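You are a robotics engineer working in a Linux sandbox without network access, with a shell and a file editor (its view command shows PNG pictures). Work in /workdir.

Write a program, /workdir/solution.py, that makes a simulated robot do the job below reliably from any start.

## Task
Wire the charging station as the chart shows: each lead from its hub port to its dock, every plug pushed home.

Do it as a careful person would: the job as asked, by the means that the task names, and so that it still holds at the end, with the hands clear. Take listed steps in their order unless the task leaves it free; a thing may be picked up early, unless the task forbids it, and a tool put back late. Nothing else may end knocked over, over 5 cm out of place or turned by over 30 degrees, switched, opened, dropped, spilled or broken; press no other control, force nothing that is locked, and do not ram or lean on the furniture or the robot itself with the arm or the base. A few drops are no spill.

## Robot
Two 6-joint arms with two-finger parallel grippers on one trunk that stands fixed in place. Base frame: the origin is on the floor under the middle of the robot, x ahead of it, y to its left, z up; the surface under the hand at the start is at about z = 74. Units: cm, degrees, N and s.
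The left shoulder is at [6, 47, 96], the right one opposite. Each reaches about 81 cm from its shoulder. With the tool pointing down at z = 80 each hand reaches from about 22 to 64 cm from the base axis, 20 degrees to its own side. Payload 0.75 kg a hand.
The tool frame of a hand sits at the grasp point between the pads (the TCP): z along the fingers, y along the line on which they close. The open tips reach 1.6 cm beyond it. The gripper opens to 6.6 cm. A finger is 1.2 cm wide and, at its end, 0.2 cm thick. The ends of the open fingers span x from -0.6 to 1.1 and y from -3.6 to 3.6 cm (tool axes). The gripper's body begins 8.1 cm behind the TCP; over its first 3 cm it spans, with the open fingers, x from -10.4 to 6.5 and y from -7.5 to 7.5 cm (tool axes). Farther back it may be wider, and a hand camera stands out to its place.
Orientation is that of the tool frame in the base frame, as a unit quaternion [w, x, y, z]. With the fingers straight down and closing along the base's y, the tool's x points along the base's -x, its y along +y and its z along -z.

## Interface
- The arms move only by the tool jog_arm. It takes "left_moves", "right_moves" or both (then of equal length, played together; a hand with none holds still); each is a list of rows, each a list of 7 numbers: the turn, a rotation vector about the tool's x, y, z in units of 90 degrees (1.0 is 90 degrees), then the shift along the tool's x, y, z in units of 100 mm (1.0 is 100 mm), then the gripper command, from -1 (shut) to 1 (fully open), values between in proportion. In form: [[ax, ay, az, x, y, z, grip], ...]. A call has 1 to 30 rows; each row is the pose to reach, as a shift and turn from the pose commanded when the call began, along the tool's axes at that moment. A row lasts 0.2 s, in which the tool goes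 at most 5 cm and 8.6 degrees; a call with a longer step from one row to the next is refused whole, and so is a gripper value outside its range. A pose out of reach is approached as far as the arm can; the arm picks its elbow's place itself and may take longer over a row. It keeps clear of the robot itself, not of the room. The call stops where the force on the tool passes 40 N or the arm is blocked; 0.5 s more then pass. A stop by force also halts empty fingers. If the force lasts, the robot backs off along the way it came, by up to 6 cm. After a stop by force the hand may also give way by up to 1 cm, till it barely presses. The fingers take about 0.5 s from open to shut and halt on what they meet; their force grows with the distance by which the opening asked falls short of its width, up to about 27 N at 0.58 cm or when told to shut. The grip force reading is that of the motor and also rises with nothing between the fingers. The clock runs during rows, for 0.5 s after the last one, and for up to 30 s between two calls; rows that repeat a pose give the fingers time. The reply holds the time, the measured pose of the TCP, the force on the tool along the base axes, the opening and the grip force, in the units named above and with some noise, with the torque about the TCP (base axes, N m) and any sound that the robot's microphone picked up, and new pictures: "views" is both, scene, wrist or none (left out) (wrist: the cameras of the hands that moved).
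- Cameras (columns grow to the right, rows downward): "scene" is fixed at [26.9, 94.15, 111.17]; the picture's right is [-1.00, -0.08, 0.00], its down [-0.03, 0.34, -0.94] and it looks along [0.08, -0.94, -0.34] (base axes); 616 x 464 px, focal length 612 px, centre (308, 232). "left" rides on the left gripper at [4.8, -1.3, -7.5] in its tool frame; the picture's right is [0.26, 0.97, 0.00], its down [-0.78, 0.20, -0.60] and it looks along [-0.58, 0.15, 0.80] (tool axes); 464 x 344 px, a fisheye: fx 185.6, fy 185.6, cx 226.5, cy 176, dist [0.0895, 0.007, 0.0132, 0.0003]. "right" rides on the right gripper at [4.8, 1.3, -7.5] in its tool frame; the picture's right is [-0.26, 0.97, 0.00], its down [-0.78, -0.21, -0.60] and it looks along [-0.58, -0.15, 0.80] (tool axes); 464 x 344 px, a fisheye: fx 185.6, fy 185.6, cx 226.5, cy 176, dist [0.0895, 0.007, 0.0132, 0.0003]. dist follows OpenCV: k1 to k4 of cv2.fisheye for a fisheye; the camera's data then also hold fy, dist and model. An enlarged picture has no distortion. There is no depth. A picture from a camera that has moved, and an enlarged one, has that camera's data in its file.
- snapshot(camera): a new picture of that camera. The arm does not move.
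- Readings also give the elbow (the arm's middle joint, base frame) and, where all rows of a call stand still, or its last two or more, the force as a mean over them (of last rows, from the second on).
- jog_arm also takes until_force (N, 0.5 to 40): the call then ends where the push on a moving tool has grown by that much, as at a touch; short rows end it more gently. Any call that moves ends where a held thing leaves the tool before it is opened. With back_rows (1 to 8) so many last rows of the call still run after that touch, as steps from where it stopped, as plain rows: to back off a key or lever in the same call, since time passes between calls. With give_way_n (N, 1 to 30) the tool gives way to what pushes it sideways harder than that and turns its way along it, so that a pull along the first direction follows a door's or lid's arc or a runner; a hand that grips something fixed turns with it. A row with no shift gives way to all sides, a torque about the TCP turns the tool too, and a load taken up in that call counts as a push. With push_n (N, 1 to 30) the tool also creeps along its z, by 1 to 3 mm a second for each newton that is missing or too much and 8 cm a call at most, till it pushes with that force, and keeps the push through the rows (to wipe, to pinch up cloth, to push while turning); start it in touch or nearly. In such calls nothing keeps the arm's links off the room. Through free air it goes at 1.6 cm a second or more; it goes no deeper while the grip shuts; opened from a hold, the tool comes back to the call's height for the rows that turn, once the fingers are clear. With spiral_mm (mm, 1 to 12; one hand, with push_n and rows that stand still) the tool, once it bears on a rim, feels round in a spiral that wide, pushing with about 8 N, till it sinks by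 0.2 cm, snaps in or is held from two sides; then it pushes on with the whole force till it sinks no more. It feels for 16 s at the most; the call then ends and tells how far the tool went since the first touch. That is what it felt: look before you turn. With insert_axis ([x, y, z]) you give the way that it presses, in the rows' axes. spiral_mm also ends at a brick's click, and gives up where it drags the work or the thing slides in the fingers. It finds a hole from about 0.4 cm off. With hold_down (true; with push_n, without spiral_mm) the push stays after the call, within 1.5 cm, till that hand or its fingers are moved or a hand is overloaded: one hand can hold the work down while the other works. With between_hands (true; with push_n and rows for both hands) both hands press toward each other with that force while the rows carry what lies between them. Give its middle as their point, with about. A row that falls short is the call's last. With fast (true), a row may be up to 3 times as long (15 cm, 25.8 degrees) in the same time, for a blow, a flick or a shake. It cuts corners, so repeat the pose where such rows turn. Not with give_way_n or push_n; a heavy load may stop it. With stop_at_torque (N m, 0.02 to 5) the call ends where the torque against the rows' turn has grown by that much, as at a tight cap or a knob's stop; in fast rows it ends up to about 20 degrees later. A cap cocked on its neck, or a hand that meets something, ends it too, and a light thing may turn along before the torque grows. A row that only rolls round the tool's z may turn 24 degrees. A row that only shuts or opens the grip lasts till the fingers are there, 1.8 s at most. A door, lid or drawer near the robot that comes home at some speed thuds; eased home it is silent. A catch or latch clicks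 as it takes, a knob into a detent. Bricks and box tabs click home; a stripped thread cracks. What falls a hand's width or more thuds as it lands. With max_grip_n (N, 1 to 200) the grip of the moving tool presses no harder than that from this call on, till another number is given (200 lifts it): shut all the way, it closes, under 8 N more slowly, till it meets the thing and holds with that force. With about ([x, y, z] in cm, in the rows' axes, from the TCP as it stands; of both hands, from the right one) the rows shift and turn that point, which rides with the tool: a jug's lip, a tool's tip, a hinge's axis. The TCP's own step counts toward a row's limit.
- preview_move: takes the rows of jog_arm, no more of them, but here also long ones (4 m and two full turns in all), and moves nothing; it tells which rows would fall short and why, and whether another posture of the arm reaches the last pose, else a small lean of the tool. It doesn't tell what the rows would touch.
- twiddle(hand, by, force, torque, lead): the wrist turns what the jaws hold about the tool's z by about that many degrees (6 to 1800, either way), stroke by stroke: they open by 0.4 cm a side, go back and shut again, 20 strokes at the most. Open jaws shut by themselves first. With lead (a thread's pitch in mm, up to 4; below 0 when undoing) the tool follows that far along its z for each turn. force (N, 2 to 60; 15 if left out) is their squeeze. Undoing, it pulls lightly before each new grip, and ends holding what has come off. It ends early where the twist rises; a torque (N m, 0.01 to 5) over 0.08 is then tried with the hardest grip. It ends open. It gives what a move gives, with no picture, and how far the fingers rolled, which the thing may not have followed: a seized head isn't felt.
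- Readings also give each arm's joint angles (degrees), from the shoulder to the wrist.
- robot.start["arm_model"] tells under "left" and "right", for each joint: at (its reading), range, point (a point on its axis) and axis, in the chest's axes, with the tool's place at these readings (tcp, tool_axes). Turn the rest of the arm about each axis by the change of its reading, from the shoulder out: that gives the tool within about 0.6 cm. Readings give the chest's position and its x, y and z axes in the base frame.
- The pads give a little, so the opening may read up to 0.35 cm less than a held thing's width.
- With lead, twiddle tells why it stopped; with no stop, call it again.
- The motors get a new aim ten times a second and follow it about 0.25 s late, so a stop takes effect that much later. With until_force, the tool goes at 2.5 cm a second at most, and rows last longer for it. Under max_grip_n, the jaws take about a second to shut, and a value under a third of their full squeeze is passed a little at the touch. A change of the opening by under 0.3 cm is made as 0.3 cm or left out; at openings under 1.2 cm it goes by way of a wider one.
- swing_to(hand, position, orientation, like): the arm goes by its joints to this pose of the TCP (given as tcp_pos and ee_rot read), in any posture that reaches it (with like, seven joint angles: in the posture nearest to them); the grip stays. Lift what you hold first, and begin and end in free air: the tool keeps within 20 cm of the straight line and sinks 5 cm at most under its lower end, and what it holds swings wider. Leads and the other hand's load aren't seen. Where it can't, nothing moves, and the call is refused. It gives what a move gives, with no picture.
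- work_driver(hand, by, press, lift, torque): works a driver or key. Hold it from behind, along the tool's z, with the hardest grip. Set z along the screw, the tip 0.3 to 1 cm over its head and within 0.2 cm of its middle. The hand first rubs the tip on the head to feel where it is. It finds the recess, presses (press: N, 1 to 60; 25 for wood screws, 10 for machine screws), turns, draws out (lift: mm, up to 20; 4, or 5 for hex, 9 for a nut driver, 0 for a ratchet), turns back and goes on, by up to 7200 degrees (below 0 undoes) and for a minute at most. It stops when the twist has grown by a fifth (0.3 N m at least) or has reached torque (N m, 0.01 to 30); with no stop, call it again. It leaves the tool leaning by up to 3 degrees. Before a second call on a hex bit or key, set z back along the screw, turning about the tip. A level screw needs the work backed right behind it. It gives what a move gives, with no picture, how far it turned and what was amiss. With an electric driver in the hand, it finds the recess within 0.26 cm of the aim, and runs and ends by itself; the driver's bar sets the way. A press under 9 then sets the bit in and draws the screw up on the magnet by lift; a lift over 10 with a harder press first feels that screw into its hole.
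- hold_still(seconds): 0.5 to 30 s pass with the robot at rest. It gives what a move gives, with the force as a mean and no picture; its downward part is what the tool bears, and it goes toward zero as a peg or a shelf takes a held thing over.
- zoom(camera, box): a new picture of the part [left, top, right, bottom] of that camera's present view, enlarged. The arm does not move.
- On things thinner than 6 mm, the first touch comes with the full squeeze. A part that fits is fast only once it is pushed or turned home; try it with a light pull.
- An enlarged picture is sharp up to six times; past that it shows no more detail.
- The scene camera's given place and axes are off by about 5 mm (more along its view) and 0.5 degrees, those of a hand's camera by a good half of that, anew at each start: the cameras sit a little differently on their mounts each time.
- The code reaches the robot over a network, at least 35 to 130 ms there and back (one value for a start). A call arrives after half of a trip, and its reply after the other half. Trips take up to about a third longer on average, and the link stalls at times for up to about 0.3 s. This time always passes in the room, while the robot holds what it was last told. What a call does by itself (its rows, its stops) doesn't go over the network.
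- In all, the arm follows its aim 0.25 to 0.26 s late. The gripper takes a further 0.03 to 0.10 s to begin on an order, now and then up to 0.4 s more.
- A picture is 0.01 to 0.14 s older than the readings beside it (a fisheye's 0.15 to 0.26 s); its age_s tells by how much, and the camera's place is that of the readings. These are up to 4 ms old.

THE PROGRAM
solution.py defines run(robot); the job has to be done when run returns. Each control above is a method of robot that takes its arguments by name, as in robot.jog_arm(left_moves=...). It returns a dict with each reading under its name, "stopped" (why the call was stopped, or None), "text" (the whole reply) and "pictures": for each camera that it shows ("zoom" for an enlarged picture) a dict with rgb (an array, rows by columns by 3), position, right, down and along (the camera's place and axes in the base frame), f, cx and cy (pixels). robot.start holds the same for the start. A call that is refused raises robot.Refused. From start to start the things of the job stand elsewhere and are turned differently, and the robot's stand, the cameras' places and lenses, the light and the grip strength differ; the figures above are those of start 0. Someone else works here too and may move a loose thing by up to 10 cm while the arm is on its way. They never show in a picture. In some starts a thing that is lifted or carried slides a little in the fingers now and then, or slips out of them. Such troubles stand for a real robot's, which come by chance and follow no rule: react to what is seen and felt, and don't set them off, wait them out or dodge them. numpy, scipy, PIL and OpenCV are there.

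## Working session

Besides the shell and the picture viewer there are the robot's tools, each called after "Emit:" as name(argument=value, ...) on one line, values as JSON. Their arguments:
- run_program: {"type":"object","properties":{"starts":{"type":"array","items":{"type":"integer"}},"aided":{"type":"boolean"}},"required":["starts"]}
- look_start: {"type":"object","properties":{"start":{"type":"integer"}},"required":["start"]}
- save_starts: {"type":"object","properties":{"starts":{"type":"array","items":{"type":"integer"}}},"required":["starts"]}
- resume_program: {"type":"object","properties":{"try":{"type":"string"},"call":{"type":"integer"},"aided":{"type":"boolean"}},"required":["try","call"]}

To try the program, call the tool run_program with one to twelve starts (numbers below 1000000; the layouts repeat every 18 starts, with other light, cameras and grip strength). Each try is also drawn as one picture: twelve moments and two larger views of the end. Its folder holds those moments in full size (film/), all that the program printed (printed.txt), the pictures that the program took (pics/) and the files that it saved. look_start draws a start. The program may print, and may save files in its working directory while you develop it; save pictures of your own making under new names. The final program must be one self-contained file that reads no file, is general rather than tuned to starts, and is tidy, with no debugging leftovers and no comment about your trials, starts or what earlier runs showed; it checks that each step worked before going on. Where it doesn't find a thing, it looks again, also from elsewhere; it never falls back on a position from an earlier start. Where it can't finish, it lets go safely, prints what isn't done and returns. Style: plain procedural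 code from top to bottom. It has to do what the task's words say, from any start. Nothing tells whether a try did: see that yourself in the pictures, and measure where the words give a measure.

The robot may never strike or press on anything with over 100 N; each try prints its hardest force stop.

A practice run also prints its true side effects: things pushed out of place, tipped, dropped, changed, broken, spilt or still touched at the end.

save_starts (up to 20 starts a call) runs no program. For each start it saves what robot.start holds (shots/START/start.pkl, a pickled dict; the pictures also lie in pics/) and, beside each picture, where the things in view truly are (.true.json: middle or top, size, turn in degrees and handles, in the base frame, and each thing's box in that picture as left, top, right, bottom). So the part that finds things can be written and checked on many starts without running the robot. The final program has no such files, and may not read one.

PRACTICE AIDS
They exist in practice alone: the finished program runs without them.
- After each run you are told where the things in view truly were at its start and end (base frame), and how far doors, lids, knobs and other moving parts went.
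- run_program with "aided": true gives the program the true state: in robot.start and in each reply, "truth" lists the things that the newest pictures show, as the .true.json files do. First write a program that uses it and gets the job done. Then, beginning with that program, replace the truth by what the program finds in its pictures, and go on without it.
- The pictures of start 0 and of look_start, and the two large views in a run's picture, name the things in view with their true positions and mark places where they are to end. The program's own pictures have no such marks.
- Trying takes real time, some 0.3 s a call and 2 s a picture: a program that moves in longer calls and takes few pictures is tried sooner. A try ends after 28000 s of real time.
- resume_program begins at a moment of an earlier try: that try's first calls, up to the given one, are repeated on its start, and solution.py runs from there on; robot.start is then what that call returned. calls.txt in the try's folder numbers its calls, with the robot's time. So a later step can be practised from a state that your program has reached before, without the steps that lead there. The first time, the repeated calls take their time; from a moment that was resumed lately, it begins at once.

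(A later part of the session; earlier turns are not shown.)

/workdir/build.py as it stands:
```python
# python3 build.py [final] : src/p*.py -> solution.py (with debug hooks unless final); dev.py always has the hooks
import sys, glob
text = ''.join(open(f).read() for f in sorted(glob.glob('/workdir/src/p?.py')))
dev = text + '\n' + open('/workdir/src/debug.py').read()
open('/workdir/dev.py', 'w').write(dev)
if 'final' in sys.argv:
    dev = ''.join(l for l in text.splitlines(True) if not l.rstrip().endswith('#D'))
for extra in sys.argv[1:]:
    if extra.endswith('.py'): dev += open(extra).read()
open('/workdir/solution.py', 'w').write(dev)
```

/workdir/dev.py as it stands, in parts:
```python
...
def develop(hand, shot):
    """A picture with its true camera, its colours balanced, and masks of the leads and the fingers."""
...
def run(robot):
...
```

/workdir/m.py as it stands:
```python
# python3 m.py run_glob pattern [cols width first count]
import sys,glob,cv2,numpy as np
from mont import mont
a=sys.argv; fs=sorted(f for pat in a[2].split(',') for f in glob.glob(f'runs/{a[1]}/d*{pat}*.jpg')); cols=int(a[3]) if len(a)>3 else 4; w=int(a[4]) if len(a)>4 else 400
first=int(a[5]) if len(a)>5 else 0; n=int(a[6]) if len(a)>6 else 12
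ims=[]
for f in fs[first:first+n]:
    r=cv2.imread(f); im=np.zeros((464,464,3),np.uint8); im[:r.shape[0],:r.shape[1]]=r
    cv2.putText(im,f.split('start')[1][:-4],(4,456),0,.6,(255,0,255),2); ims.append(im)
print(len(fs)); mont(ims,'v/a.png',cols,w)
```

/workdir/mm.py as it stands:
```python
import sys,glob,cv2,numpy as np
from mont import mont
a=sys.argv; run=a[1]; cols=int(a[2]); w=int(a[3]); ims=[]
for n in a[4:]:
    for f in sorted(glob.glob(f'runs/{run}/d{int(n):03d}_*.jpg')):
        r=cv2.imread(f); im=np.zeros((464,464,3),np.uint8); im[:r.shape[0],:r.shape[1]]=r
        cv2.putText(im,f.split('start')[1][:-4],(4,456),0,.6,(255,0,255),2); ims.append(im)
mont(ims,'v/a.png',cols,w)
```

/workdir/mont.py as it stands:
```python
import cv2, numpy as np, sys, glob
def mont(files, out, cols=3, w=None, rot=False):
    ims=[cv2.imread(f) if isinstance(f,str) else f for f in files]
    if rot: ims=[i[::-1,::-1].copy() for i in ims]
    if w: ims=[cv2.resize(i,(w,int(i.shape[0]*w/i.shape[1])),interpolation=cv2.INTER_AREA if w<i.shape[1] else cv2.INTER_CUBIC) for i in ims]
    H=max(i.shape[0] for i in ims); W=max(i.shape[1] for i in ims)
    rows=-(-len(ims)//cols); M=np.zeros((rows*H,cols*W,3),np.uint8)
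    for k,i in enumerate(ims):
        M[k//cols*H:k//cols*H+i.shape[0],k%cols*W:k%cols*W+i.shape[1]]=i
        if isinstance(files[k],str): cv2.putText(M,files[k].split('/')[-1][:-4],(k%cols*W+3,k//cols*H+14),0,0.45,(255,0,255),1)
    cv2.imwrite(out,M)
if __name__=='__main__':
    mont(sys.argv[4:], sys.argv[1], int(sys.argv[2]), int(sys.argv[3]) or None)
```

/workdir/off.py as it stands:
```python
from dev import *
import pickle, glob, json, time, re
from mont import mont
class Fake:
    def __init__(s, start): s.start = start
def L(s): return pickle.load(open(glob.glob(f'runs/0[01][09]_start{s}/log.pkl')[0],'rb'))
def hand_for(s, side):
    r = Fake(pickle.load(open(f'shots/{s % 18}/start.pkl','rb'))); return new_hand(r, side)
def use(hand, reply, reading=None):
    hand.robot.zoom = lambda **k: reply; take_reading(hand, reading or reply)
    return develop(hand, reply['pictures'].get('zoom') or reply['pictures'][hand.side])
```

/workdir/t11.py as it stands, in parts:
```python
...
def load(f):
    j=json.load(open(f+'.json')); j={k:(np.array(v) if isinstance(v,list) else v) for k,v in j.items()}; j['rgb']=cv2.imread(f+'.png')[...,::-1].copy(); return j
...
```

View /workdir/v/a.png

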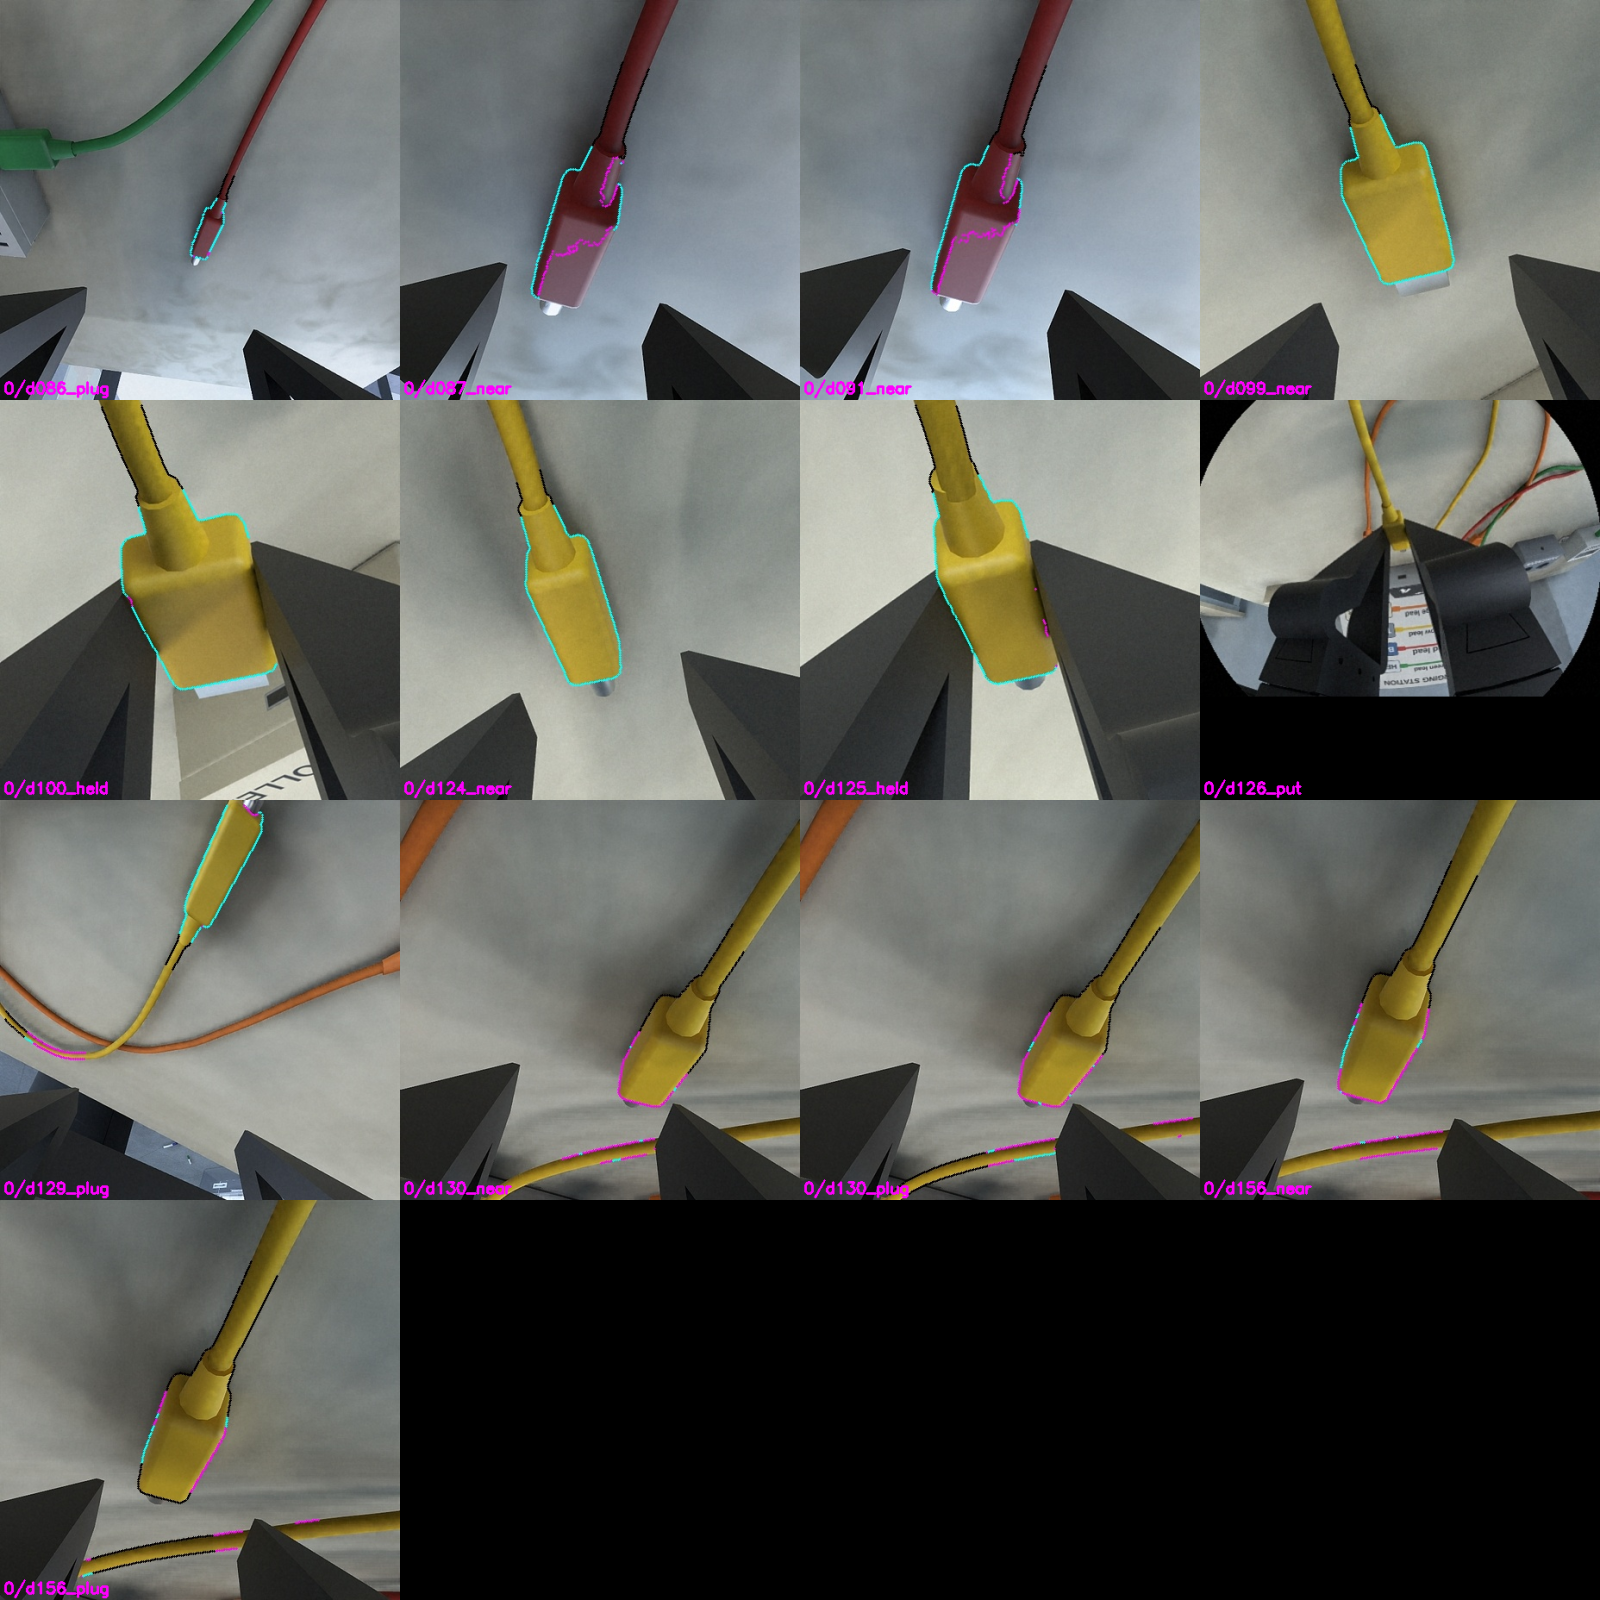

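```bash
cd /workdir && sed -n '289,315p;375,434p' runs/022_start0/notes.txt | cut -c1-250; ls runs/022_start0/film
```

```text
JOB the red lead in its dock 419.9
guesses [(array([49.,  3.]), -4, 2.6, -5.1), (array([39., 40.]), -104, 1.0, -0.5), (array([40., 44.]), 76, 1.0, -0.5), (array([40., 44.]), 76, 0.9, -0.3), (array([40., 44.]), 76, 1.0, -0.4)]
   fits [('wide', array([38.5, 46. , 74.1]), array([ 2.,  1., 82.]), 3.5, 0.32), ('barrel', array([38.8, 46.4, 73.5]), array([ 4.,  3., 77.]), 10.9, 1.0)]
route left 25 relay [38.8 46.4 73.5] 77
   near [39.16 46.45 74.03] [ 1.  3. 77.] 5.7 0.52
   grip 1.6 1.6 0.0
   down [ 0.1  -0.02  0.44] [-8.1 -0.9 18.7]
   >> 433.3 ['stopped in row 1 (left hand): the force on the tool passed its limit at 54 N (the readings are from after the stop); the commanded pose is n']
SETBACK stopped in row 1 (left hand): the force on the tool passed its limit at 54 N (the readings are from after the stop); the commanded pose is now the measured one
JOB the red lead in its dock 442.0
guesses [(array([49.,  3.]), -4, 2.6, -5.1), (array([39., 44.]), 72, 1.1, -0.6)]
   fits [('wide', array([37.9, 46.2, 74.2]), array([ 2.,  2., 83.]), 3.2, 0.29), ('barrel', array([38.2, 46.6, 73.6]), array([ 4.,  3., 78.]), 9.7, 0.85)]
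route left 25 relay [38.2 46.6 73.6] 78
   near [38.58 46.58 74.05] [ 2.  6. 78.] 5.0 0.47
   grip 1.6 1.6 0.0
   down [ 0.09 -0.03  0.45] [-7.2 -1.1 17.4]
   >> 451.4 ['stopped in row 1 (left hand): the force on the tool passed its limit at 51 N (the readings are from after the stop); the commanded pose is n']
SETBACK stopped in row 1 (left hand): the force on the tool passed its limit at 51 N (the readings are from after the stop); the commanded pose is now the measured one
JOB the red lead in its dock 459.8
guesses [(array([49.,  3.]), -4, 2.6, -5.1), (array([39., 44.]), 76, 1.2, -0.6)]
   fits [('wide', array([37.2, 46.2, 74.3]), array([ 3.,  2., 83.]), 3.4, 0.32), ('barrel', array([37.5, 46.6, 73.6]), array([ 4.,  4., 78.]), 10.3, 0.96)]
route left 25 relay [37.5 46.6 73.6] 78
   near [37.83 46.61 74.1 ] [ 2.  8. 79.] 4.9 0.47
   grip 1.6 1.6 0.0
   down [ 0.19 -0.02  0.39] [-4.1 -1.5 20.2]
   >> 469.3 ['stopped in row 1 (left hand): the force on the tool passed its limit at 53 N (the readings are from after the stop); the commanded pose is n']
SETBACK stopped in row 1 (left hand): the force on the tool passed its limit at 53 N (the readings are from after the stop); the commanded pose is now the measured one
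JOB the yellow lead in its dock 568.7
guesses [(array([38., -1.]), -180, 1.0, -0.4), (array([41., -1.]), 172, 1.0, -0.4), (array([ 31., -33.]), -80, 1.4, -0.7), (array([49.,  1.]), 0, 2.6, -5.1)]
   fits [('wide', array([50.2,  1.3, 76.1]), array([-4.,  0., -0.]), 15.1, 1.0), ('barrel', array([50.3,  1.7, 76. ]), array([-5.,  1.,  5.]), 5.0, 0.33)]
   fits [('wide', array([49.1,  3.1, 75.6]), array([ 2.,  2., -1.]), 14.3, 1.0), ('barrel', array([49.1,  2.9, 75.6]), array([-5.,  1., -6.]), 4.9, 0.34)]
   fits [('wide', array([ 34.8, -32.6,  74.6]), array([ -0.,  -1., -72.]), 3.2, 0.27), ('barrel', array([ 34.5, -32.6,  74.6]), array([  1.,  -4., -77.]), 12.6, 0.99)]
route right 25 relay [ 34.5 -32.6  74.6] -77
   near [ 33.98 -32.29  74.72] [  1.  -4. -76.] 10.0 1.0
   grip 1.6 1.6 0.0
   down [0.09 0.23 0.43] [-1.8 -1.2 15.5]
   held [-1.25 -0.05  2.09] [-0.1 23.9 -0.1] 6.1 0.95 1.04 27.3
   put [38.4  4.4 74.6] 0.0
   down [ 0.14 -0.02 -0.1 ] [-2.3 -4.7  2.7]
guesses [(array([49., -1.]), -4, 3.0, -5.6), (array([36.,  2.]), 4, 2.2, -1.4), (array([27.,  1.]), -20, 1.0, -0.2), (array([28.,  1.]), -12, 1.0, -0.3), (array([30.,  1.]), -8, 0.9, -0.2), (array([31.,  1.]), -160, 0.9, -0.1), (array([23.,  2.]), 17
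   fits [('wide', array([36.9,  3.9, 73.6]), array([-3., -1., 10.]), 6.1, 0.38), ('barrel', array([37.2,  3.9, 74.4]), array([-4.,  2.,  9.]), 15.1, 0.95)]
   fits [('wide', array([21.4,  4.8, 74.5]), array([  -0.,    0., -105.]), 1.1, 0.1), ('barrel', array([21.5,  4.7, 74.5]), array([   1.,   -0., -104.]), 1.0, 0.09)]
route left 35 direct [37.2  3.9 74.4] 9
   near [37.34  4.62 76.04] [-3.  3.  6.] 0.6 0.09
   fits [('wide', array([36.7,  5.5, 76.1]), array([ 1.,  1., 19.]), 1.5, 0.2), ('barrel', array([37.4,  5. , 75.9]), array([ 1., -0.,  8.]), 1.0, 0.12)]
   fits [('wide', array([40.6,  6.9, 74. ]), array([ -1.,   1., 169.]), 0.4, 0.06), ('barrel', array([40.8,  7.3, 74.3]), array([  5.,   4., 165.]), 0.2, 0.04)]
   fits [('wide', array([45.2,  4.6, 75. ]), array([  2.,   2., -17.]), 0.5, 0.09), ('barrel', array([45.2,  3.8, 74.8]), array([  0.,   3., -27.]), 0.8, 0.13)]
   fits [('wide', array([39.8,  7. , 73.9]), array([ -2.,  -2., 170.]), 0.7, 0.1), ('barrel', array([40.5,  7.3, 74.3]), array([  4.,   4., 164.]), 0.3, 0.05)]
   fits [('wide', array([40.3,  6.8, 74. ]), array([ -2.,   1., 169.]), 0.3, 0.05), ('barrel', array([40.6,  7.2, 74.3]), array([  4.,   4., 166.]), 0.2, 0.04)]
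   fits [('wide', array([39.7,  7. , 74. ]), array([ -2.,  -1., 171.]), 0.6, 0.09), ('barrel', array([39.7,  7. , 74.1]), array([  3.,   4., 176.]), 1.2, 0.19)]
   fits [('wide', array([39.7,  7. , 74. ]), array([ -2.,  -1., 171.]), 0.7, 0.11), ('barrel', array([39.9,  6.9, 73.9]), array([ -1.,   1., 177.]), 0.7, 0.11)]
   fits [('wide', array([39.4,  6.9, 74.1]), array([ -2.,  -1., 172.]), 0.6, 0.09), ('barrel', array([39.4,  6.9, 74.2]), array([  2.,   4., 166.]), 0.8, 0.11)]
   fits [('wide', array([39.4,  7.1, 74. ]), array([ -2.,   2., 172.]), 0.7, 0.11), ('barrel', array([38.8,  7.7, 74.2]), array([  1.,   2., 152.]), 1.8, 0.26)]
   fits [('wide', array([37.9,  7.9, 74. ]), array([ -2.,  -1., 173.]), 0.7, 0.19), ('barrel', array([38.4,  7.7, 74.2]), array([  0.,   1., 153.]), 1.6, 0.25)]
   fits [('wide', array([39.1,  7.1, 74.1]), array([ -1.,  -0., 173.]), 0.3, 0.04), ('barrel', array([38.6,  7.7, 74.2]), array([  1.,   1., 153.]), 1.7, 0.25)]
SETBACK the plug is no longer where it was seen
JOB the yellow lead in its dock 647.8
guesses [(array([49., -1.]), -4, 2.8, -5.4), (array([36.,  2.]), 8, 2.2, -1.5), (array([27.,  1.]), -20, 1.0, -0.3), (array([23.,  2.]), 172, 0.9, -0.1), (array([22.,  3.]), 164, 0.9, -0.2), (array([49.,  1.]), 0, 2.6, -5.1)]
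   fits [('wide', array([33.6,  4.5, 74.4]), array([   1.,   -1., -157.]), 0.8, 0.09), ('barrel', array([34.1,  4.9, 74.6]), array([   0.,   -0., -161.]), 0.6, 0.08)]
guesses [(array([50.,  2.]), -4, 2.2, -4.3), (array([37.,  4.]), 8, 1.4, -0.6)]
   fits [('wide', array([37.2,  6.4, 76.1]), array([ 1.,  1., 24.]), 1.2, 0.1), ('barrel', array([37.4,  6.4, 75.8]), array([ 3.,  1., 29.]), 1.8, 0.15)]
   fits [('wide', array([49.6,  3.8, 76. ]), array([ 1., -0., -1.]), 13.3, 1.0), ('barrel', array([49.8,  3.6, 75.6]), array([-2.,  2., -5.]), 4.0, 0.3)]
guesses []
guesses []
guesses [(array([37.,  3.]), 8, 2.2, -1.4)]
   fits [('wide', array([37.1,  5.9, 76.3]), array([-2.,  1., 20.]), 1.7, 0.15), ('barrel', array([37.3,  6.3, 76. ]), array([ 1.,  0., 32.]), 1.5, 0.13)]
guesses [(array([37.,  2.]), 8, 2.0, -1.2)]
   fits [('wide', array([37.4,  6.2, 76. ]), array([-1.,  0., 24.]), 0.8, 0.07), ('barrel', array([37.5,  6.1, 75.8]), array([-0., -0., 31.]), 1.2, 0.1)]
guesses [(array([51.,  3.]), 0, 2.4, -4.7)]
   fits [('wide', array([49.5,  3.8, 76. ]), array([ 0.,  0., -1.]), 15.0, 0.98), ('barrel', array([49.5,  3.6, 75.8]), array([-3.,  2., -5.]), 5.2, 0.33)]
guesses []
guesses []
SETBACK the plug was not found within reach
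JOB the yellow lead in its dock 718.5
guesses [(array([49., -1.]), -4, 3.0, -5.5), (array([28.,  1.]), -20, 0.9, -0.1), (array([29.,  1.]), -12, 0.9, -0.1), (array([36.,  2.]), 4, 2.0, -1.2), (array([24.,  2.]), -180, 1.0, -0.3), (array([28.,  1.]), -16, 0.9, -0.2), (array([22.,  3.]), 1
   fits [('wide', array([33.4,  5.9, 74.4]), array([  0.,   1., 177.]), 1.8, 0.24), ('barrel', array([33.8,  5.3, 74.5]), array([   1.,    1., -172.]), 1.9, 0.25)]
   fits [('wide', array([33.3, 13. , 74.4]), array([ -1.,  -3., 137.]), 0.5, 0.04), ('barrel', array([33.3, 13. , 74.5]), array([  1.,   2., 139.]), 0.2, 0.01)]
   fits [('wide', array([37.5,  6.5, 75.6]), array([-1.,  0., 18.]), 1.8, 0.17), ('barrel', array([37.4,  6.5, 75.7]), array([-1., -1., 24.]), 2.0, 0.2)]
   fits [('wide', array([33.1, 13. , 74.4]), array([ -0.,  -4., 137.]), 0.7, 0.05), ('barrel', array([33.2, 13.1, 74.3]), array([  1.,   1., 142.]), 0.8, 0.07)]
   fits [('wide', array([37.2,  6.7, 75.8]), array([-1.,  0., 22.]), 1.8, 0.18), ('barrel', array([37.3,  6.5, 75.7]), array([-1., -0., 23.]), 2.0, 0.2)]
guesses [(array([50.,  2.]), -4, 2.2, -4.4), (array([37.,  4.]), 8, 1.4, -0.6)]
   fits [('wide', array([37.3,  6.3, 76.1]), array([ 1.,  1., 23.]), 1.6, 0.15), ('barrel', array([37.9,  6. , 73.6]), array([ 4.,  1., 11.]), 12.2, 0.97)]
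route left 35 direct [37.9  6.  73.6] 11
   near [37.58  6.06 75.28] [ 5.  1. 21.] 1.8 0.19
   fits [('wide', array([36.7,  5.7, 76. ]), array([-1., -0., 13.]), 1.9, 0.17), ('barrel', array([36.6,  5.5, 76.1]), array([-0.,  1., 14.]), 2.3, 0.21)]
   fits [('wide', array([44.3,  4.2, 75.4]), array([ -0.,   1., -20.]), 0.2, 0.19), ('barrel', array([44.2,  3.7, 75.3]), array([  0.,   2., -23.]), 0.4, 0.6)]
SETBACK the plug is no longer where it was seen
00_0s.png
01_37s.png
02_76s.png
03_111s.png
04_156s.png
05_216s.png
06_296s.png
07_410s.png
08_564s.png
09_665s.png
10_780s.png
11_873s.png
```

```bash
cd /workdir && python3 mm.py 022_start0 3 500 119 120 127 128 131 132
```

```text
(no output)
```

View /workdir/v/a.png

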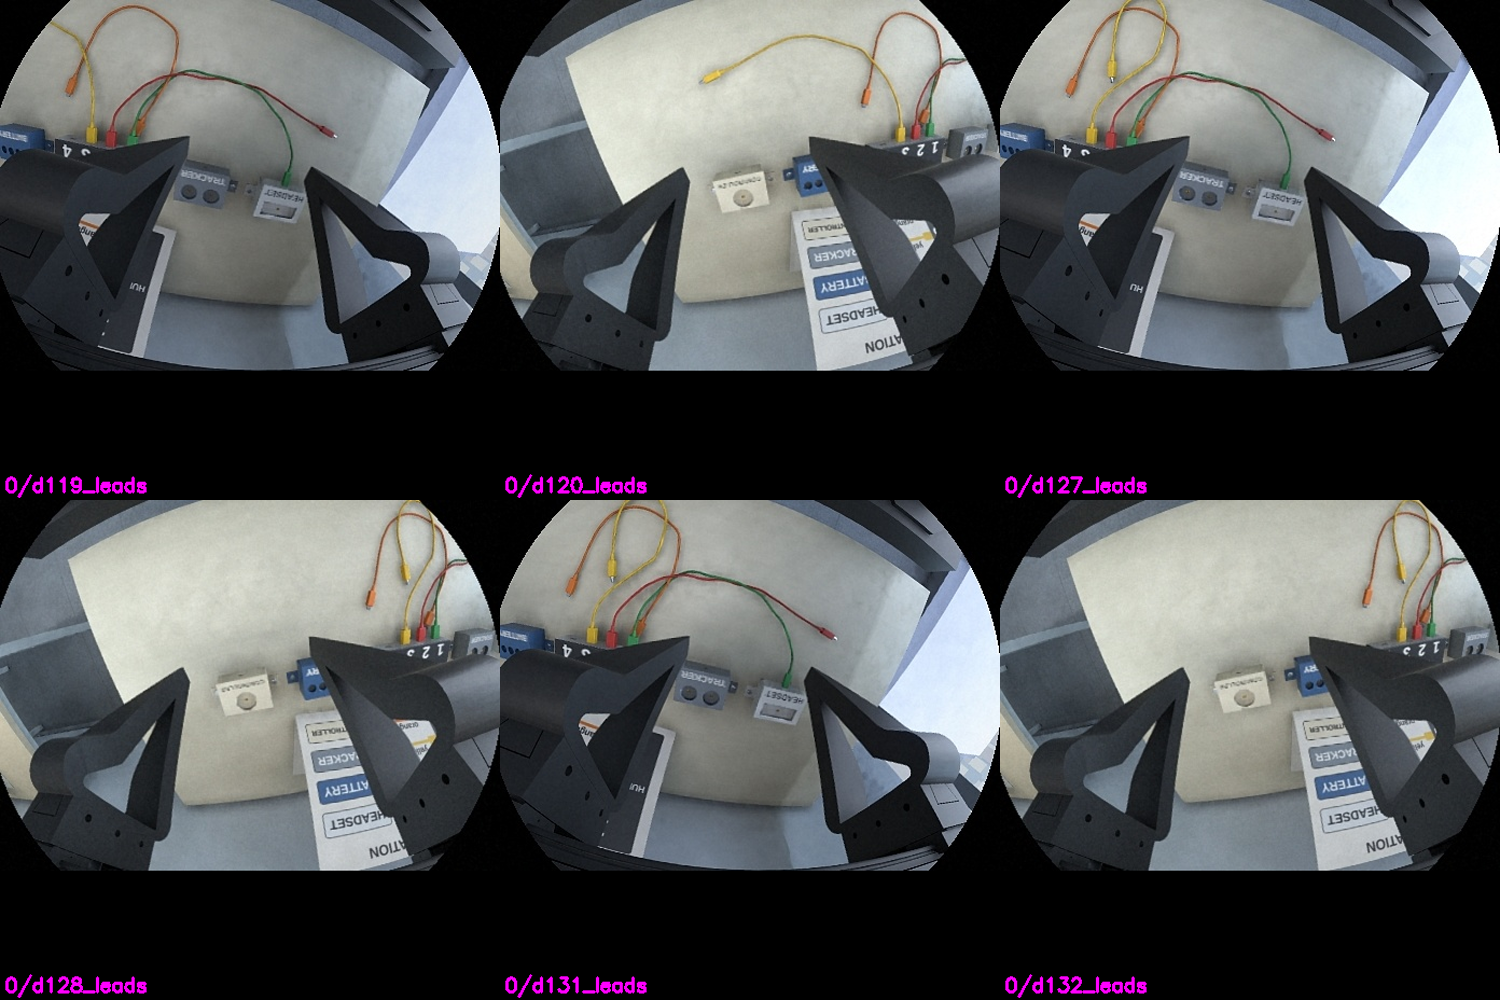

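```bash
cd /workdir && ls -la --time-style=full-iso runs/010_start{6,7,8,9,10,17}/printed.txt runs/010_start{6,7,8,9,10,17}/solution.py runs/010_start{6,7,8,9,10,17}/log.pkl | awk '{print $7,$9}'; ls shots/0/pics; python3 -c "
import json
d=json.load(open('shots/0/pics/000_scene.true.json'))
print(json.dumps(d)[:2500])"
```

```text
08:19:48.682976516 runs/010_start10/log.pkl
08:19:23.931120749 runs/010_start10/printed.txt
08:19:23.632263612 runs/010_start10/solution.py
08:19:44.126976721 runs/010_start17/log.pkl
08:19:21.909036380 runs/010_start17/printed.txt
08:19:21.612438256 runs/010_start17/solution.py
08:19:59.870976014 runs/010_start6/log.pkl
08:19:38.677450377 runs/010_start6/printed.txt
08:19:38.387098307 runs/010_start6/solution.py
08:20:02.530975894 runs/010_start7/log.pkl
08:19:40.587265530 runs/010_start7/printed.txt
08:19:40.296149931 runs/010_start7/solution.py
08:20:01.638975935 runs/010_start8/log.pkl
08:19:39.822128068 runs/010_start8/printed.txt
08:19:39.290453026 runs/010_start8/solution.py
08:19:25.574977554 runs/010_start9/log.pkl
08:19:04.729768511 runs/010_start9/printed.txt
08:19:04.456004183 runs/010_start9/solution.py
000_left.json
000_left.png
000_left.true.json
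000_right.json
000_right.png
000_right.true.json
000_scene.json
000_scene.png
000_scene.true.json
{"time_s": 0.0, "things": [{"name": "green lead", "centre": [28.8, 21.4, 74.2], "corners": [[22.5, 17.2, 74.2], [34.9, 10.9, 74.5], [40.5, 24.8, 74.5], [26.3, 28.3, 74.2]], "top_z": 74.5, "box": [244, 263, 388, 328]}, {"name": "green wide plug", "centre": [36.9, 10.1, 74.5], "size": [1.7, 1.0, 4.7], "yaw": -112.0, "tilt": 90, "foot_top_z": [74.0, 75.0], "box": [269, 255, 299, 268]}, {"name": "green slim plug", "centre": [42.4, 24.0, 74.5], "size": [1.3, 0.9, 4.4], "yaw": -112.0, "tilt": 90, "foot_top_z": [74.0, 74.9], "box": [214, 296, 245, 309]}, {"name": "red lead", "centre": [26.5, 39.2, 74.2], "corners": [[21.3, 34.2, 74.2], [35.5, 31.2, 74.5], [36.5, 46.1, 74.6], [22.4, 45.2, 74.2]], "top_z": 74.6, "box": [246, 331, 418, 426]}, {"name": "red wide plug", "centre": [37.7, 31.0, 74.5], "size": [1.7, 1.0, 4.7], "yaw": -94.0, "tilt": 90, "foot_top_z": [74.0, 75.0], "box": [236, 323, 277, 338]}, {"name": "red barrel plug", "centre": [38.7, 46.0, 74.6], "size": [1.2, 1.2, 4.8], "yaw": -94.0, "tilt": 90, "foot_top_z": [74.0, 75.2], "box": [197, 398, 247, 417]}, {"name": "yellow lead", "centre": [27.6, -24.5, 74.2], "corners": [[20.8, -26.2, 74.2], [31.1, -36.1, 74.6], [39.7, -23.9, 74.5], [26.2, -17.2, 74.2]], "top_z": 74.6, "box": [291, 180, 386, 210]}, {"name": "yellow wide plug", "centre": [41.5, -25.1, 74.5], "size": [1.7, 1.0, 4.7], "yaw": -125.0, "tilt": 90, "foot_top_z": [74.0, 75.0], "box": [273, 189, 292, 198]}, {"name": "yellow barrel plug", "centre": [32.9, -37.4, 74.6], "size": [1.2, 1.2, 4.8], "yaw": -125.0, "tilt": 90, "foot_top_z": [74.0, 75.2], "box": [320, 175, 337, 182]}, {"name": "orange lead", "centre": [31.8, 7.6, 74.3], "corners": [[25.9, 3.8, 74.2], [38.3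, -2.7, 74.5], [43.4, 11.5, 74.5], [28.6, 14.2, 74.6]], "top_z": 74.6, "box": [241, 231, 365, 278]}, {"name": "orange wide plug", "centre": [45.4, 10.8, 74.5], "size": [1.7, 1.0, 4.7], "yaw": -110.0, "tilt": 90, "foot_top_z": [74.0, 75.0], "box": [213, 255, 242, 267]}, {"name": "orange slim plug", "centre": [40.3, -3.3, 74.5], "size": [1.3, 0.9, 4.4], "yaw": -110.0, "tilt": 90, "foot_top_z": [74.0, 74.9], "box": [262, 226, 286, 235]}, {"name": "wiring chart", "centre": [73.1, -0.9, 87.3], "size": [42.0, 19.3, 26.5], "yaw": -96.0, "tilt": 0, "foot_top_z": [74.0, 100.5], "box": [0, 60, 182, 288]}]}
```

```bash
cd /workdir && cat t6.py | head -60; ls runs/010_start6 runs/010_start6/pics | head -40
```

```text
from boxfit0 import *
from mont import mont
import glob
def L(s): return pickle.load(open(glob.glob(f'runs/0[01][09]_start{s}/log.pkl')[0],'rb'))
def ortho(pics, x0=15, x1=85, y0=-60, y1=60, z=74, s=6):
    X, Y = np.meshgrid(np.arange(x1, x0, -1/s), np.arange(y1, y0, -1/s), indexing='ij')
    P = np.stack([X, Y, np.full_like(X, z)], -1); out = np.zeros(X.shape+(3,), np.uint8); best = np.full(X.shape, 1e9)
    for pic in pics:
        uv = project(pic, P).astype(np.float32); H, W = pic['rgb'].shape[:2]
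        d = np.linalg.norm(P - pic['position'], axis=-1)
        ok = (uv.min(-1) > 0) & (uv[..., 0] < W) & (uv[..., 1] < H) & (d < best)
        out[ok] = cv2.remap(pic['rgb'], uv[..., 0], uv[..., 1], cv2.INTER_LINEAR)[ok]; best[ok] = d[ok]
    return out[..., ::-1].copy()
if __name__ == '__main__':
    ims = []
    for s in range(18):
        l = L(s); im = ortho([l['leads']['pictures'][k] for k in ('left', 'right')], s=4.5); cv2.putText(im, str(s), (5, 20), 0, .7, (255, 0, 255), 2); ims.append(im)
    mont(ims[:9], 'v/o1.png', 3); mont(ims[9:], 'v/o2.png', 3)
runs/010_start6:
calls.txt
film
film.png
log.pkl
pics
printed.txt
solution.py

runs/010_start6/pics:
000_left.json
000_left.png
000_right.json
000_right.png
000_scene.json
000_scene.png
001_left.json
001_left.png
001_right.json
001_right.png
002_zoom.json
002_zoom.png
003_zoom.json
003_zoom.png
004_left.json
004_left.png
004_right.json
004_right.png
005_zoom.json
005_zoom.png
006_zoom.json
006_zoom.png
009_zoom.json
009_zoom.png
010_zoom.json
010_zoom.png
012_zoom.json
012_zoom.png
013_zoom.json
013_zoom.png
```

```bash
cd /workdir && cat > lay.py <<'E'
import json,glob,cv2,numpy as np
from mont import mont
HUB={0:(49.5,5),1:(48,6),2:(50,4),3:(54.5,-6),4:(49,6),5:(49,10),6:(49.5,5),7:(49.5,-6),8:(50,5),9:(49,5),10:(55.5,5),11:(48.5,4),12:(54,6),13:(44.5,11),14:(49.5,0),15:(49.5,5),16:(54,4),17:(49.5,5)}
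COL=dict(red=(40,40,220),green=(40,160,40),orange=(20,130,250),yellow=(0,200,220))
def things(s):
    out={}
    for f in glob.glob(f'shots/{s}/pics/*.true.json'):
        for t in json.load(open(f))['things']: out[t['name']]=t
    return out
if __name__=='__main__':
  ims=[]
  for s in range(18):
    T=things(s); im=np.full((190,530,3),255,np.uint8); hx,hy=HUB[s]
    P=lambda x,y:(int((hy+66-y)*4),int((hx+10-x)*4))
    cv2.rectangle(im,P(hx+6.5,hy+9),P(hx,hy-9),(0,0,0),1)
    for d in (35,20,-20,-35): cv2.rectangle(im,P(hx+6.5,hy+d+4.5),P(hx,hy+d-4.5),(0,0,0),1)
    cv2.line(im,P(hx-29,hy+62),P(hx-29,hy-62),(150,150,150),1)
    for y in (47,-47): cv2.circle(im,P(hx-33,y),3,(0,0,0),-1)
    row=[]
    for n,t in T.items():
        c=n.split()[0]
        if n.endswith('plug'):
            h=np.radians(t['yaw']+90); x,y=t['centre'][:2]; d=np.array([np.cos(h),np.sin(h)])*2.4
            cv2.line(im,P(x-d[0],y-d[1]),P(x+d[0],y+d[1]),COL[c],7 if 'wide' in n else 3); row.append((n,round(x-hx),round(y-hy),round(t['yaw']+90),t['tilt'],t['centre'][2]))
        elif n.endswith('lead'):
            cs=np.array([P(*q[:2]) for q in t['corners']]); cv2.polylines(im,[cs],True,COL[c],1)
    cv2.putText(im,str(s),(5,20),0,.7,(255,0,255),2); ims.append(im)
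    print(s,' '.join(f'{n[0]}{n.split()[1][0]}({x},{y},{h})'+('' if t==90 and z<74.7 else f'!{t},{z}') for n,x,y,h,t,z in sorted(row,key=lambda r:-r[2])))
  mont(ims,'v/a.png',3,530)
E
python3 lay.py
```

```text
0 rb(-11,41,-4) rw(-12,26,-4) gs(-7,19,-22) ow(-4,6,-20) gw(-13,5,-22) os(-9,-8,-20) yw(-8,-30,-35) yb(-17,-42,-35)
1 rb(-7,38,30) rw(0,25,30) gs(-7,18,-19)!87,74.5 gw(-12,4,-22) ow(-3,-1,-16) os(-7,-16,-16) yw(-5,-24,-31) yb(-12,-37,-31)
2 rb(-10,38,31) rw(-2,25,31) gs(-5,19,-7)!88,74.5 gw(-7,4,-8) ow(-12,-3,0) os(-12,-18,0) yw(-10,-25,11) yb(-8,-40,11)
3 rb(-14,31,-10) gs(-8,18,8) rw(-16,16,-12)!87,74.6 gw(-6,4,8) ow(-11,-1,-9) os(-14,-16,-9) yw(-18,-22,29) yb(-10,-35,29)
4 rb(-4,45,-18) rw(-8,30,-18) gs(-14,21,36) gw(-5,9,36) ow(-11,-3,7) os(-9,-18,7) yw(-12,-28,31) yb(-4,-40,31)
5 rb(-2,44,-14) rw(-6,30,-13) gs(-11,19,-7) gw(-13,4,-4)!89,74.5 ow(-2,0,-32) os(-10,-13,-33) yw(-16,-25,27) yb(-9,-38,27)
6 rb(4,45,-27) rw(-3,32,-27) gs(-5,6,-2) ow(-15,0,25)!89,74.5 gw(-5,-8,-2) os(-9,-14,24) yw(-13,-28,15) yb(-9,-42,15)
7 rb(-10,42,-18) rw(-15,28,-18) gs(-5,19,-9) gw(-7,5,-9) ow(-3,-2,-28) os(-10,-15,-28) yw(-8,-23,19) yb(-4,-38,19)
8 rb(-3,40,-30) rw(-11,27,-30) gs(-6,20,-11) gw(-9,5,-11) ow(-11,-2,15) os(-8,-17,13) yw(-5,-26,-27) yb(-12,-39,-27)
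9 rb(-4,37,-18) rw(-8,23,-18) gs(-10,18,-25) gw(-16,4,-25) ow(-12,-5,26) os(-5,-19,26) yw(-12,-24,34) yb(-3,-36,34)
10 rb(-19,40,9) rw(-17,25,9) gs(-13,17,2) gw(-13,2,2) ow(-11,-2,24) os(-5,-16,24) yw(-12,-27,-23) yb(-18,-41,-23)
11 rb(-10,38,-8) rw(-12,24,-8) gs(-14,16,23) ow(-11,8,10) gw(-8,3,24) os(-10,-7,5) yw(-4,-13,-1) yb(-4,-28,-1)
12 rb(-14,33,31) rw(-8,21,33)!89,74.5 gs(-4,16,-6) gw(-5,1,-7) ow(-11,-4,-6) os(-13,-18,-6) yw(-17,-28,35) yb(-9,-40,35)
13 rb(-15,37,37) rw(-6,25,37) gs(-9,16,8) ow(-6,6,3) gw(-7,1,8) os(-5,-9,3) yw(-4,-33,34) yb(4,-46,34)
14 rb(-10,40,28) rw(-3,26,28) gs(-7,18,13) gw(-3,3,13) ow(-19,0,34) os(-10,-12,34) yw(-10,-29,-18) yb(-14,-43,-18)
15 rb(-10,35,-26) rw(-16,22,-26) gs(-6,16,-33) gw(-14,4,-33) ow(-9,-4,-21) os(-15,-18,-21) yw(-6,-22,8) yb(-4,-37,8)
16 rb(-18,40,26) rw(-11,27,26) gs(-12,20,8) ow(-2,8,-19) gw(-10,5,8) os(-7,-6,-19) yw(-10,-32,36) yb(-1,-44,36)
17 rb(-12,33,34) rw(-4,20,34) gs(-11,14,-21) gw(-16,0,-20)!89,74.5 ow(-7,-3,-32) os(-15,-16,-32) yw(-5,-25,5) yb(-4,-40,5)
```

View /workdir/v/a.png

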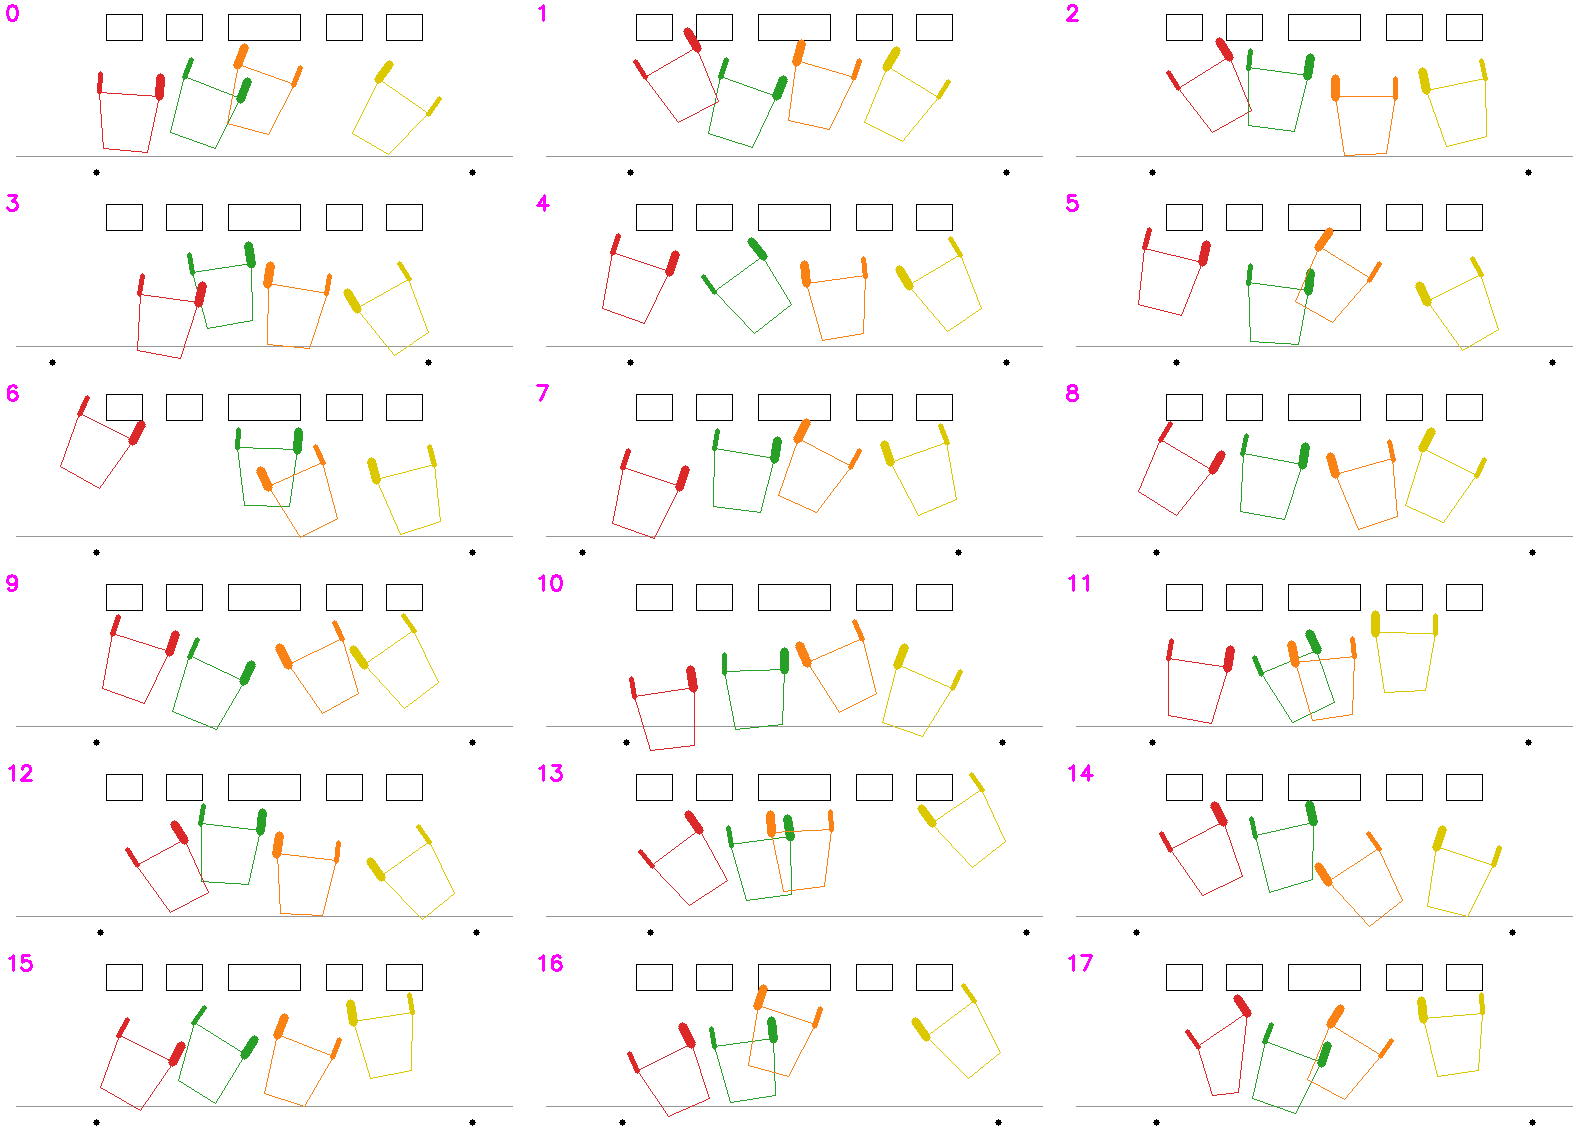

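```bash
cd /workdir && ls runs/022_start0/pics | head -20; ls runs/022_start0/pics | wc -l; cat runs/022_start0/pics/$(ls runs/022_start0/pics | grep zoom.json | head -1); grep "down\|held" runs/022_start0/notes.txt | cut -c1-120 | awk '/down/||prev~/down/{print} {prev=$0}'; head -30 runs/022_start0/calls.txt | cut -c1-150
```

```text
000_left.json
000_left.png
000_right.json
000_right.png
000_scene.json
000_scene.png
002_zoom.json
002_zoom.png
004_zoom.json
004_zoom.png
008_zoom.json
008_zoom.png
011_zoom.json
011_zoom.png
015_zoom.json
015_zoom.png
019_zoom.json
019_zoom.png
022_zoom.json
022_zoom.png
378
{"position": [26.05, 31.78, 106.37], "right": [-0.25, 0.9679, 0.0248], "down": [0.8394, 0.2039, 0.5039], "along": [0.4826, 0.1468, -0.8635], "f": 409.2, "cx": 233.8, "cy": 293.9, "age_s": 0.253}   down [ 0.11 -0.02  0.08] [-4.9  5.2  7.8]
   held [-0.91  0.01  2.43] [ 0.3 39.9  0.5] 4.4 0.8 1.59 27.4
   down [-0.08  0.02 -0.06] [-1.5  1.4  0.4]
   held [-1.12  0.01  2.32] [ 0.2 35.3  0.6] 5.7 0.84 1.59 26.6
   down [ 0.04  0.08 -0.01] [-1.1  1.4  1.2]
   held [-1.14  0.    2.36] [ 0.2 35.6  0.3] 5.6 0.84 1.59 26.5
   down [0.09 0.07 0.  ] [-1.2  1.1  1.9]
   held [-1.24 -0.02  1.75] [-0.3 13.5 -0.1] 5.3 0.52 1.2 26.9
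   down [ 0.01 -0.03  0.09] [-4.5  1.1  7.1]
   held [-1.4   0.02  1.74] [-0.5 14.2 -0. ] 5.0 0.56 1.2 26.8
   down [-0.03 -0.05 -0.02] [-2.3  0.1  0.8]
   down [0.12 0.06 0.02] [-0.6  1.   4.9]
   held [-0.99 -0.    1.45] [-0.6 10.2 -0.1] 5.3 0.52 1.59 26.7
   down [0.08 0.06 0.03] [-1.2  1.7  1. ]
   held [-1.03 -0.    2.34] [-0.4 35.6 -0.1] 5.8 0.85 1.59 27.2
   down [ 0.1  -0.02  0.44] [-8.1 -0.9 18.7]
   down [ 0.09 -0.03  0.45] [-7.2 -1.1 17.4]
   down [ 0.19 -0.02  0.39] [-4.1 -1.5 20.2]
   down [-0.09  0.01  0.05] [-1.6 -1.5  3.6]
   held [-1.28 -0.02  2.06] [ 0.1 23.7  0.4] 6.8 0.98 1.59 26.8
   down [0.24 0.03 0.09] [-3.1 -4.7  3. ]
   down [ 0.14 -0.18  0.17] [-1.9  0.5  1.8]
   held [-1.04  0.02  2.41] [ 0.6 38.4  0.9] 5.1 0.84 1.61 27.0
   down [ 0.12 -0.03  0.18] [0.3 0.8 2.4]
   held [-1.01  0.04  2.36] [ 0.4 36.6  0.8] 5.8 0.85 1.61 26.9
   down [0.09 0.23 0.43] [-1.8 -1.2 15.5]
   held [-1.25 -0.05  2.09] [-0.1 23.9 -0.1] 6.1 0.95 1.04 27.3
   down [ 0.14 -0.02 -0.1 ] [-2.3 -4.7  2.7]
   down [ 0.22 -0.15  0.17] [-1.5  1.1  1.6]
   held [-0.93 -0.    2.1 ] [-0.  27.2 -0.2] 5.3 0.73 1.59 27.4
   down [-0.01 -0.14 -0.03] [-1.6  1.1  4.8]
   >> 779.4 ['stopped in row 5 (left hand): the held thing left the tool; the commanded pose is now the measured one']
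   down [-0.03 -0.02  0.04] [-3.4  2.6  3.4]
   held [-0.95  0.    1.92] [-0.3 31.  -0.2] 4.6 0.62 1.59 27.1
   down [ 0.02 -0.16  0.08] [-1.3 -3.1  4.6]
   held [-0.97  0.02  2.52] [ 0.2 37.8  0.4] 4.2 0.8 1.2 27.1
1 2.0 s jog_arm
2 2.1 s zoom
3 4.8 s jog_arm
4 5.0 s zoom
5 6.9 s jog_arm
6 9.7 s jog_arm
7 9.8 s zoom
8 13.0 s jog_arm
9 13.1 s zoom
10 17.8 s jog_arm
11 21.0 s jog_arm
12 21.1 s zoom
13 26.3 s jog_arm
14 29.0 s jog_arm
15 29.1 s zoom
16 31.5 s jog_arm
17 31.6 s zoom
18 34.8 s jog_arm
19 35.0 s zoom
20 37.4 s jog_arm
21 37.5 s zoom
22 40.5 s jog_arm
23 40.6 s zoom
24 44.6 s jog_arm
25 47.2 s jog_arm
26 47.3 s zoom
27 49.9 s jog_arm
28 50.0 s zoom
29 53.1 s jog_arm
30 53.3 s zoom
```

```bash
cd /workdir
cat >> off.py <<'E'
import dev as _dev
from functools import lru_cache
@lru_cache(None)
def LOG(run): return pickle.load(open(f'runs/{run}/log.pkl','rb')), [f for f in sorted(glob.glob(f'runs/{run}/pics/*.json'), key=lambda f:int(f.split('/')[-1].split('_')[0])) if not f.split('/')[-1].startswith('000')]
def P(run, n):
    log, files = LOG(run); st = log['pics'][n]; f = files[n]
    hand = hand_for(int(run.split('start')[1]), st['side'])
    for k in ('pos','read','gap','lean','mount'): setattr(hand, k, st[k])
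    shot = {k: (np.array(v) if isinstance(v, list) and k != 'dist' else v) for k, v in json.load(open(f)).items()}
    shot['rgb'] = cv2.imread(f[:-4] + 'png')[..., ::-1].copy()
    pic = develop(hand, shot); pic.n = n; pic.extra = st
    return hand, pic
def tags(run, tag): return [int(f.split('/')[-1][1:4]) for f in sorted(glob.glob(f'runs/{run}/d*_{tag}.jpg'))]
def bgr(pic, text=None):
    r = getattr(pic, 'drawn', pic.raw[..., ::-1].astype(np.uint8)); im = np.zeros((464,464,3),np.uint8); im[:r.shape[0],:r.shape[1]] = r
    cv2.putText(im, text or str(pic.n), (4,456), 0, .6, (255,0,255), 2); return im
E
python3 build.py; python3 m.py 022_start0 port 5 320 0 25
```

```text
30
```

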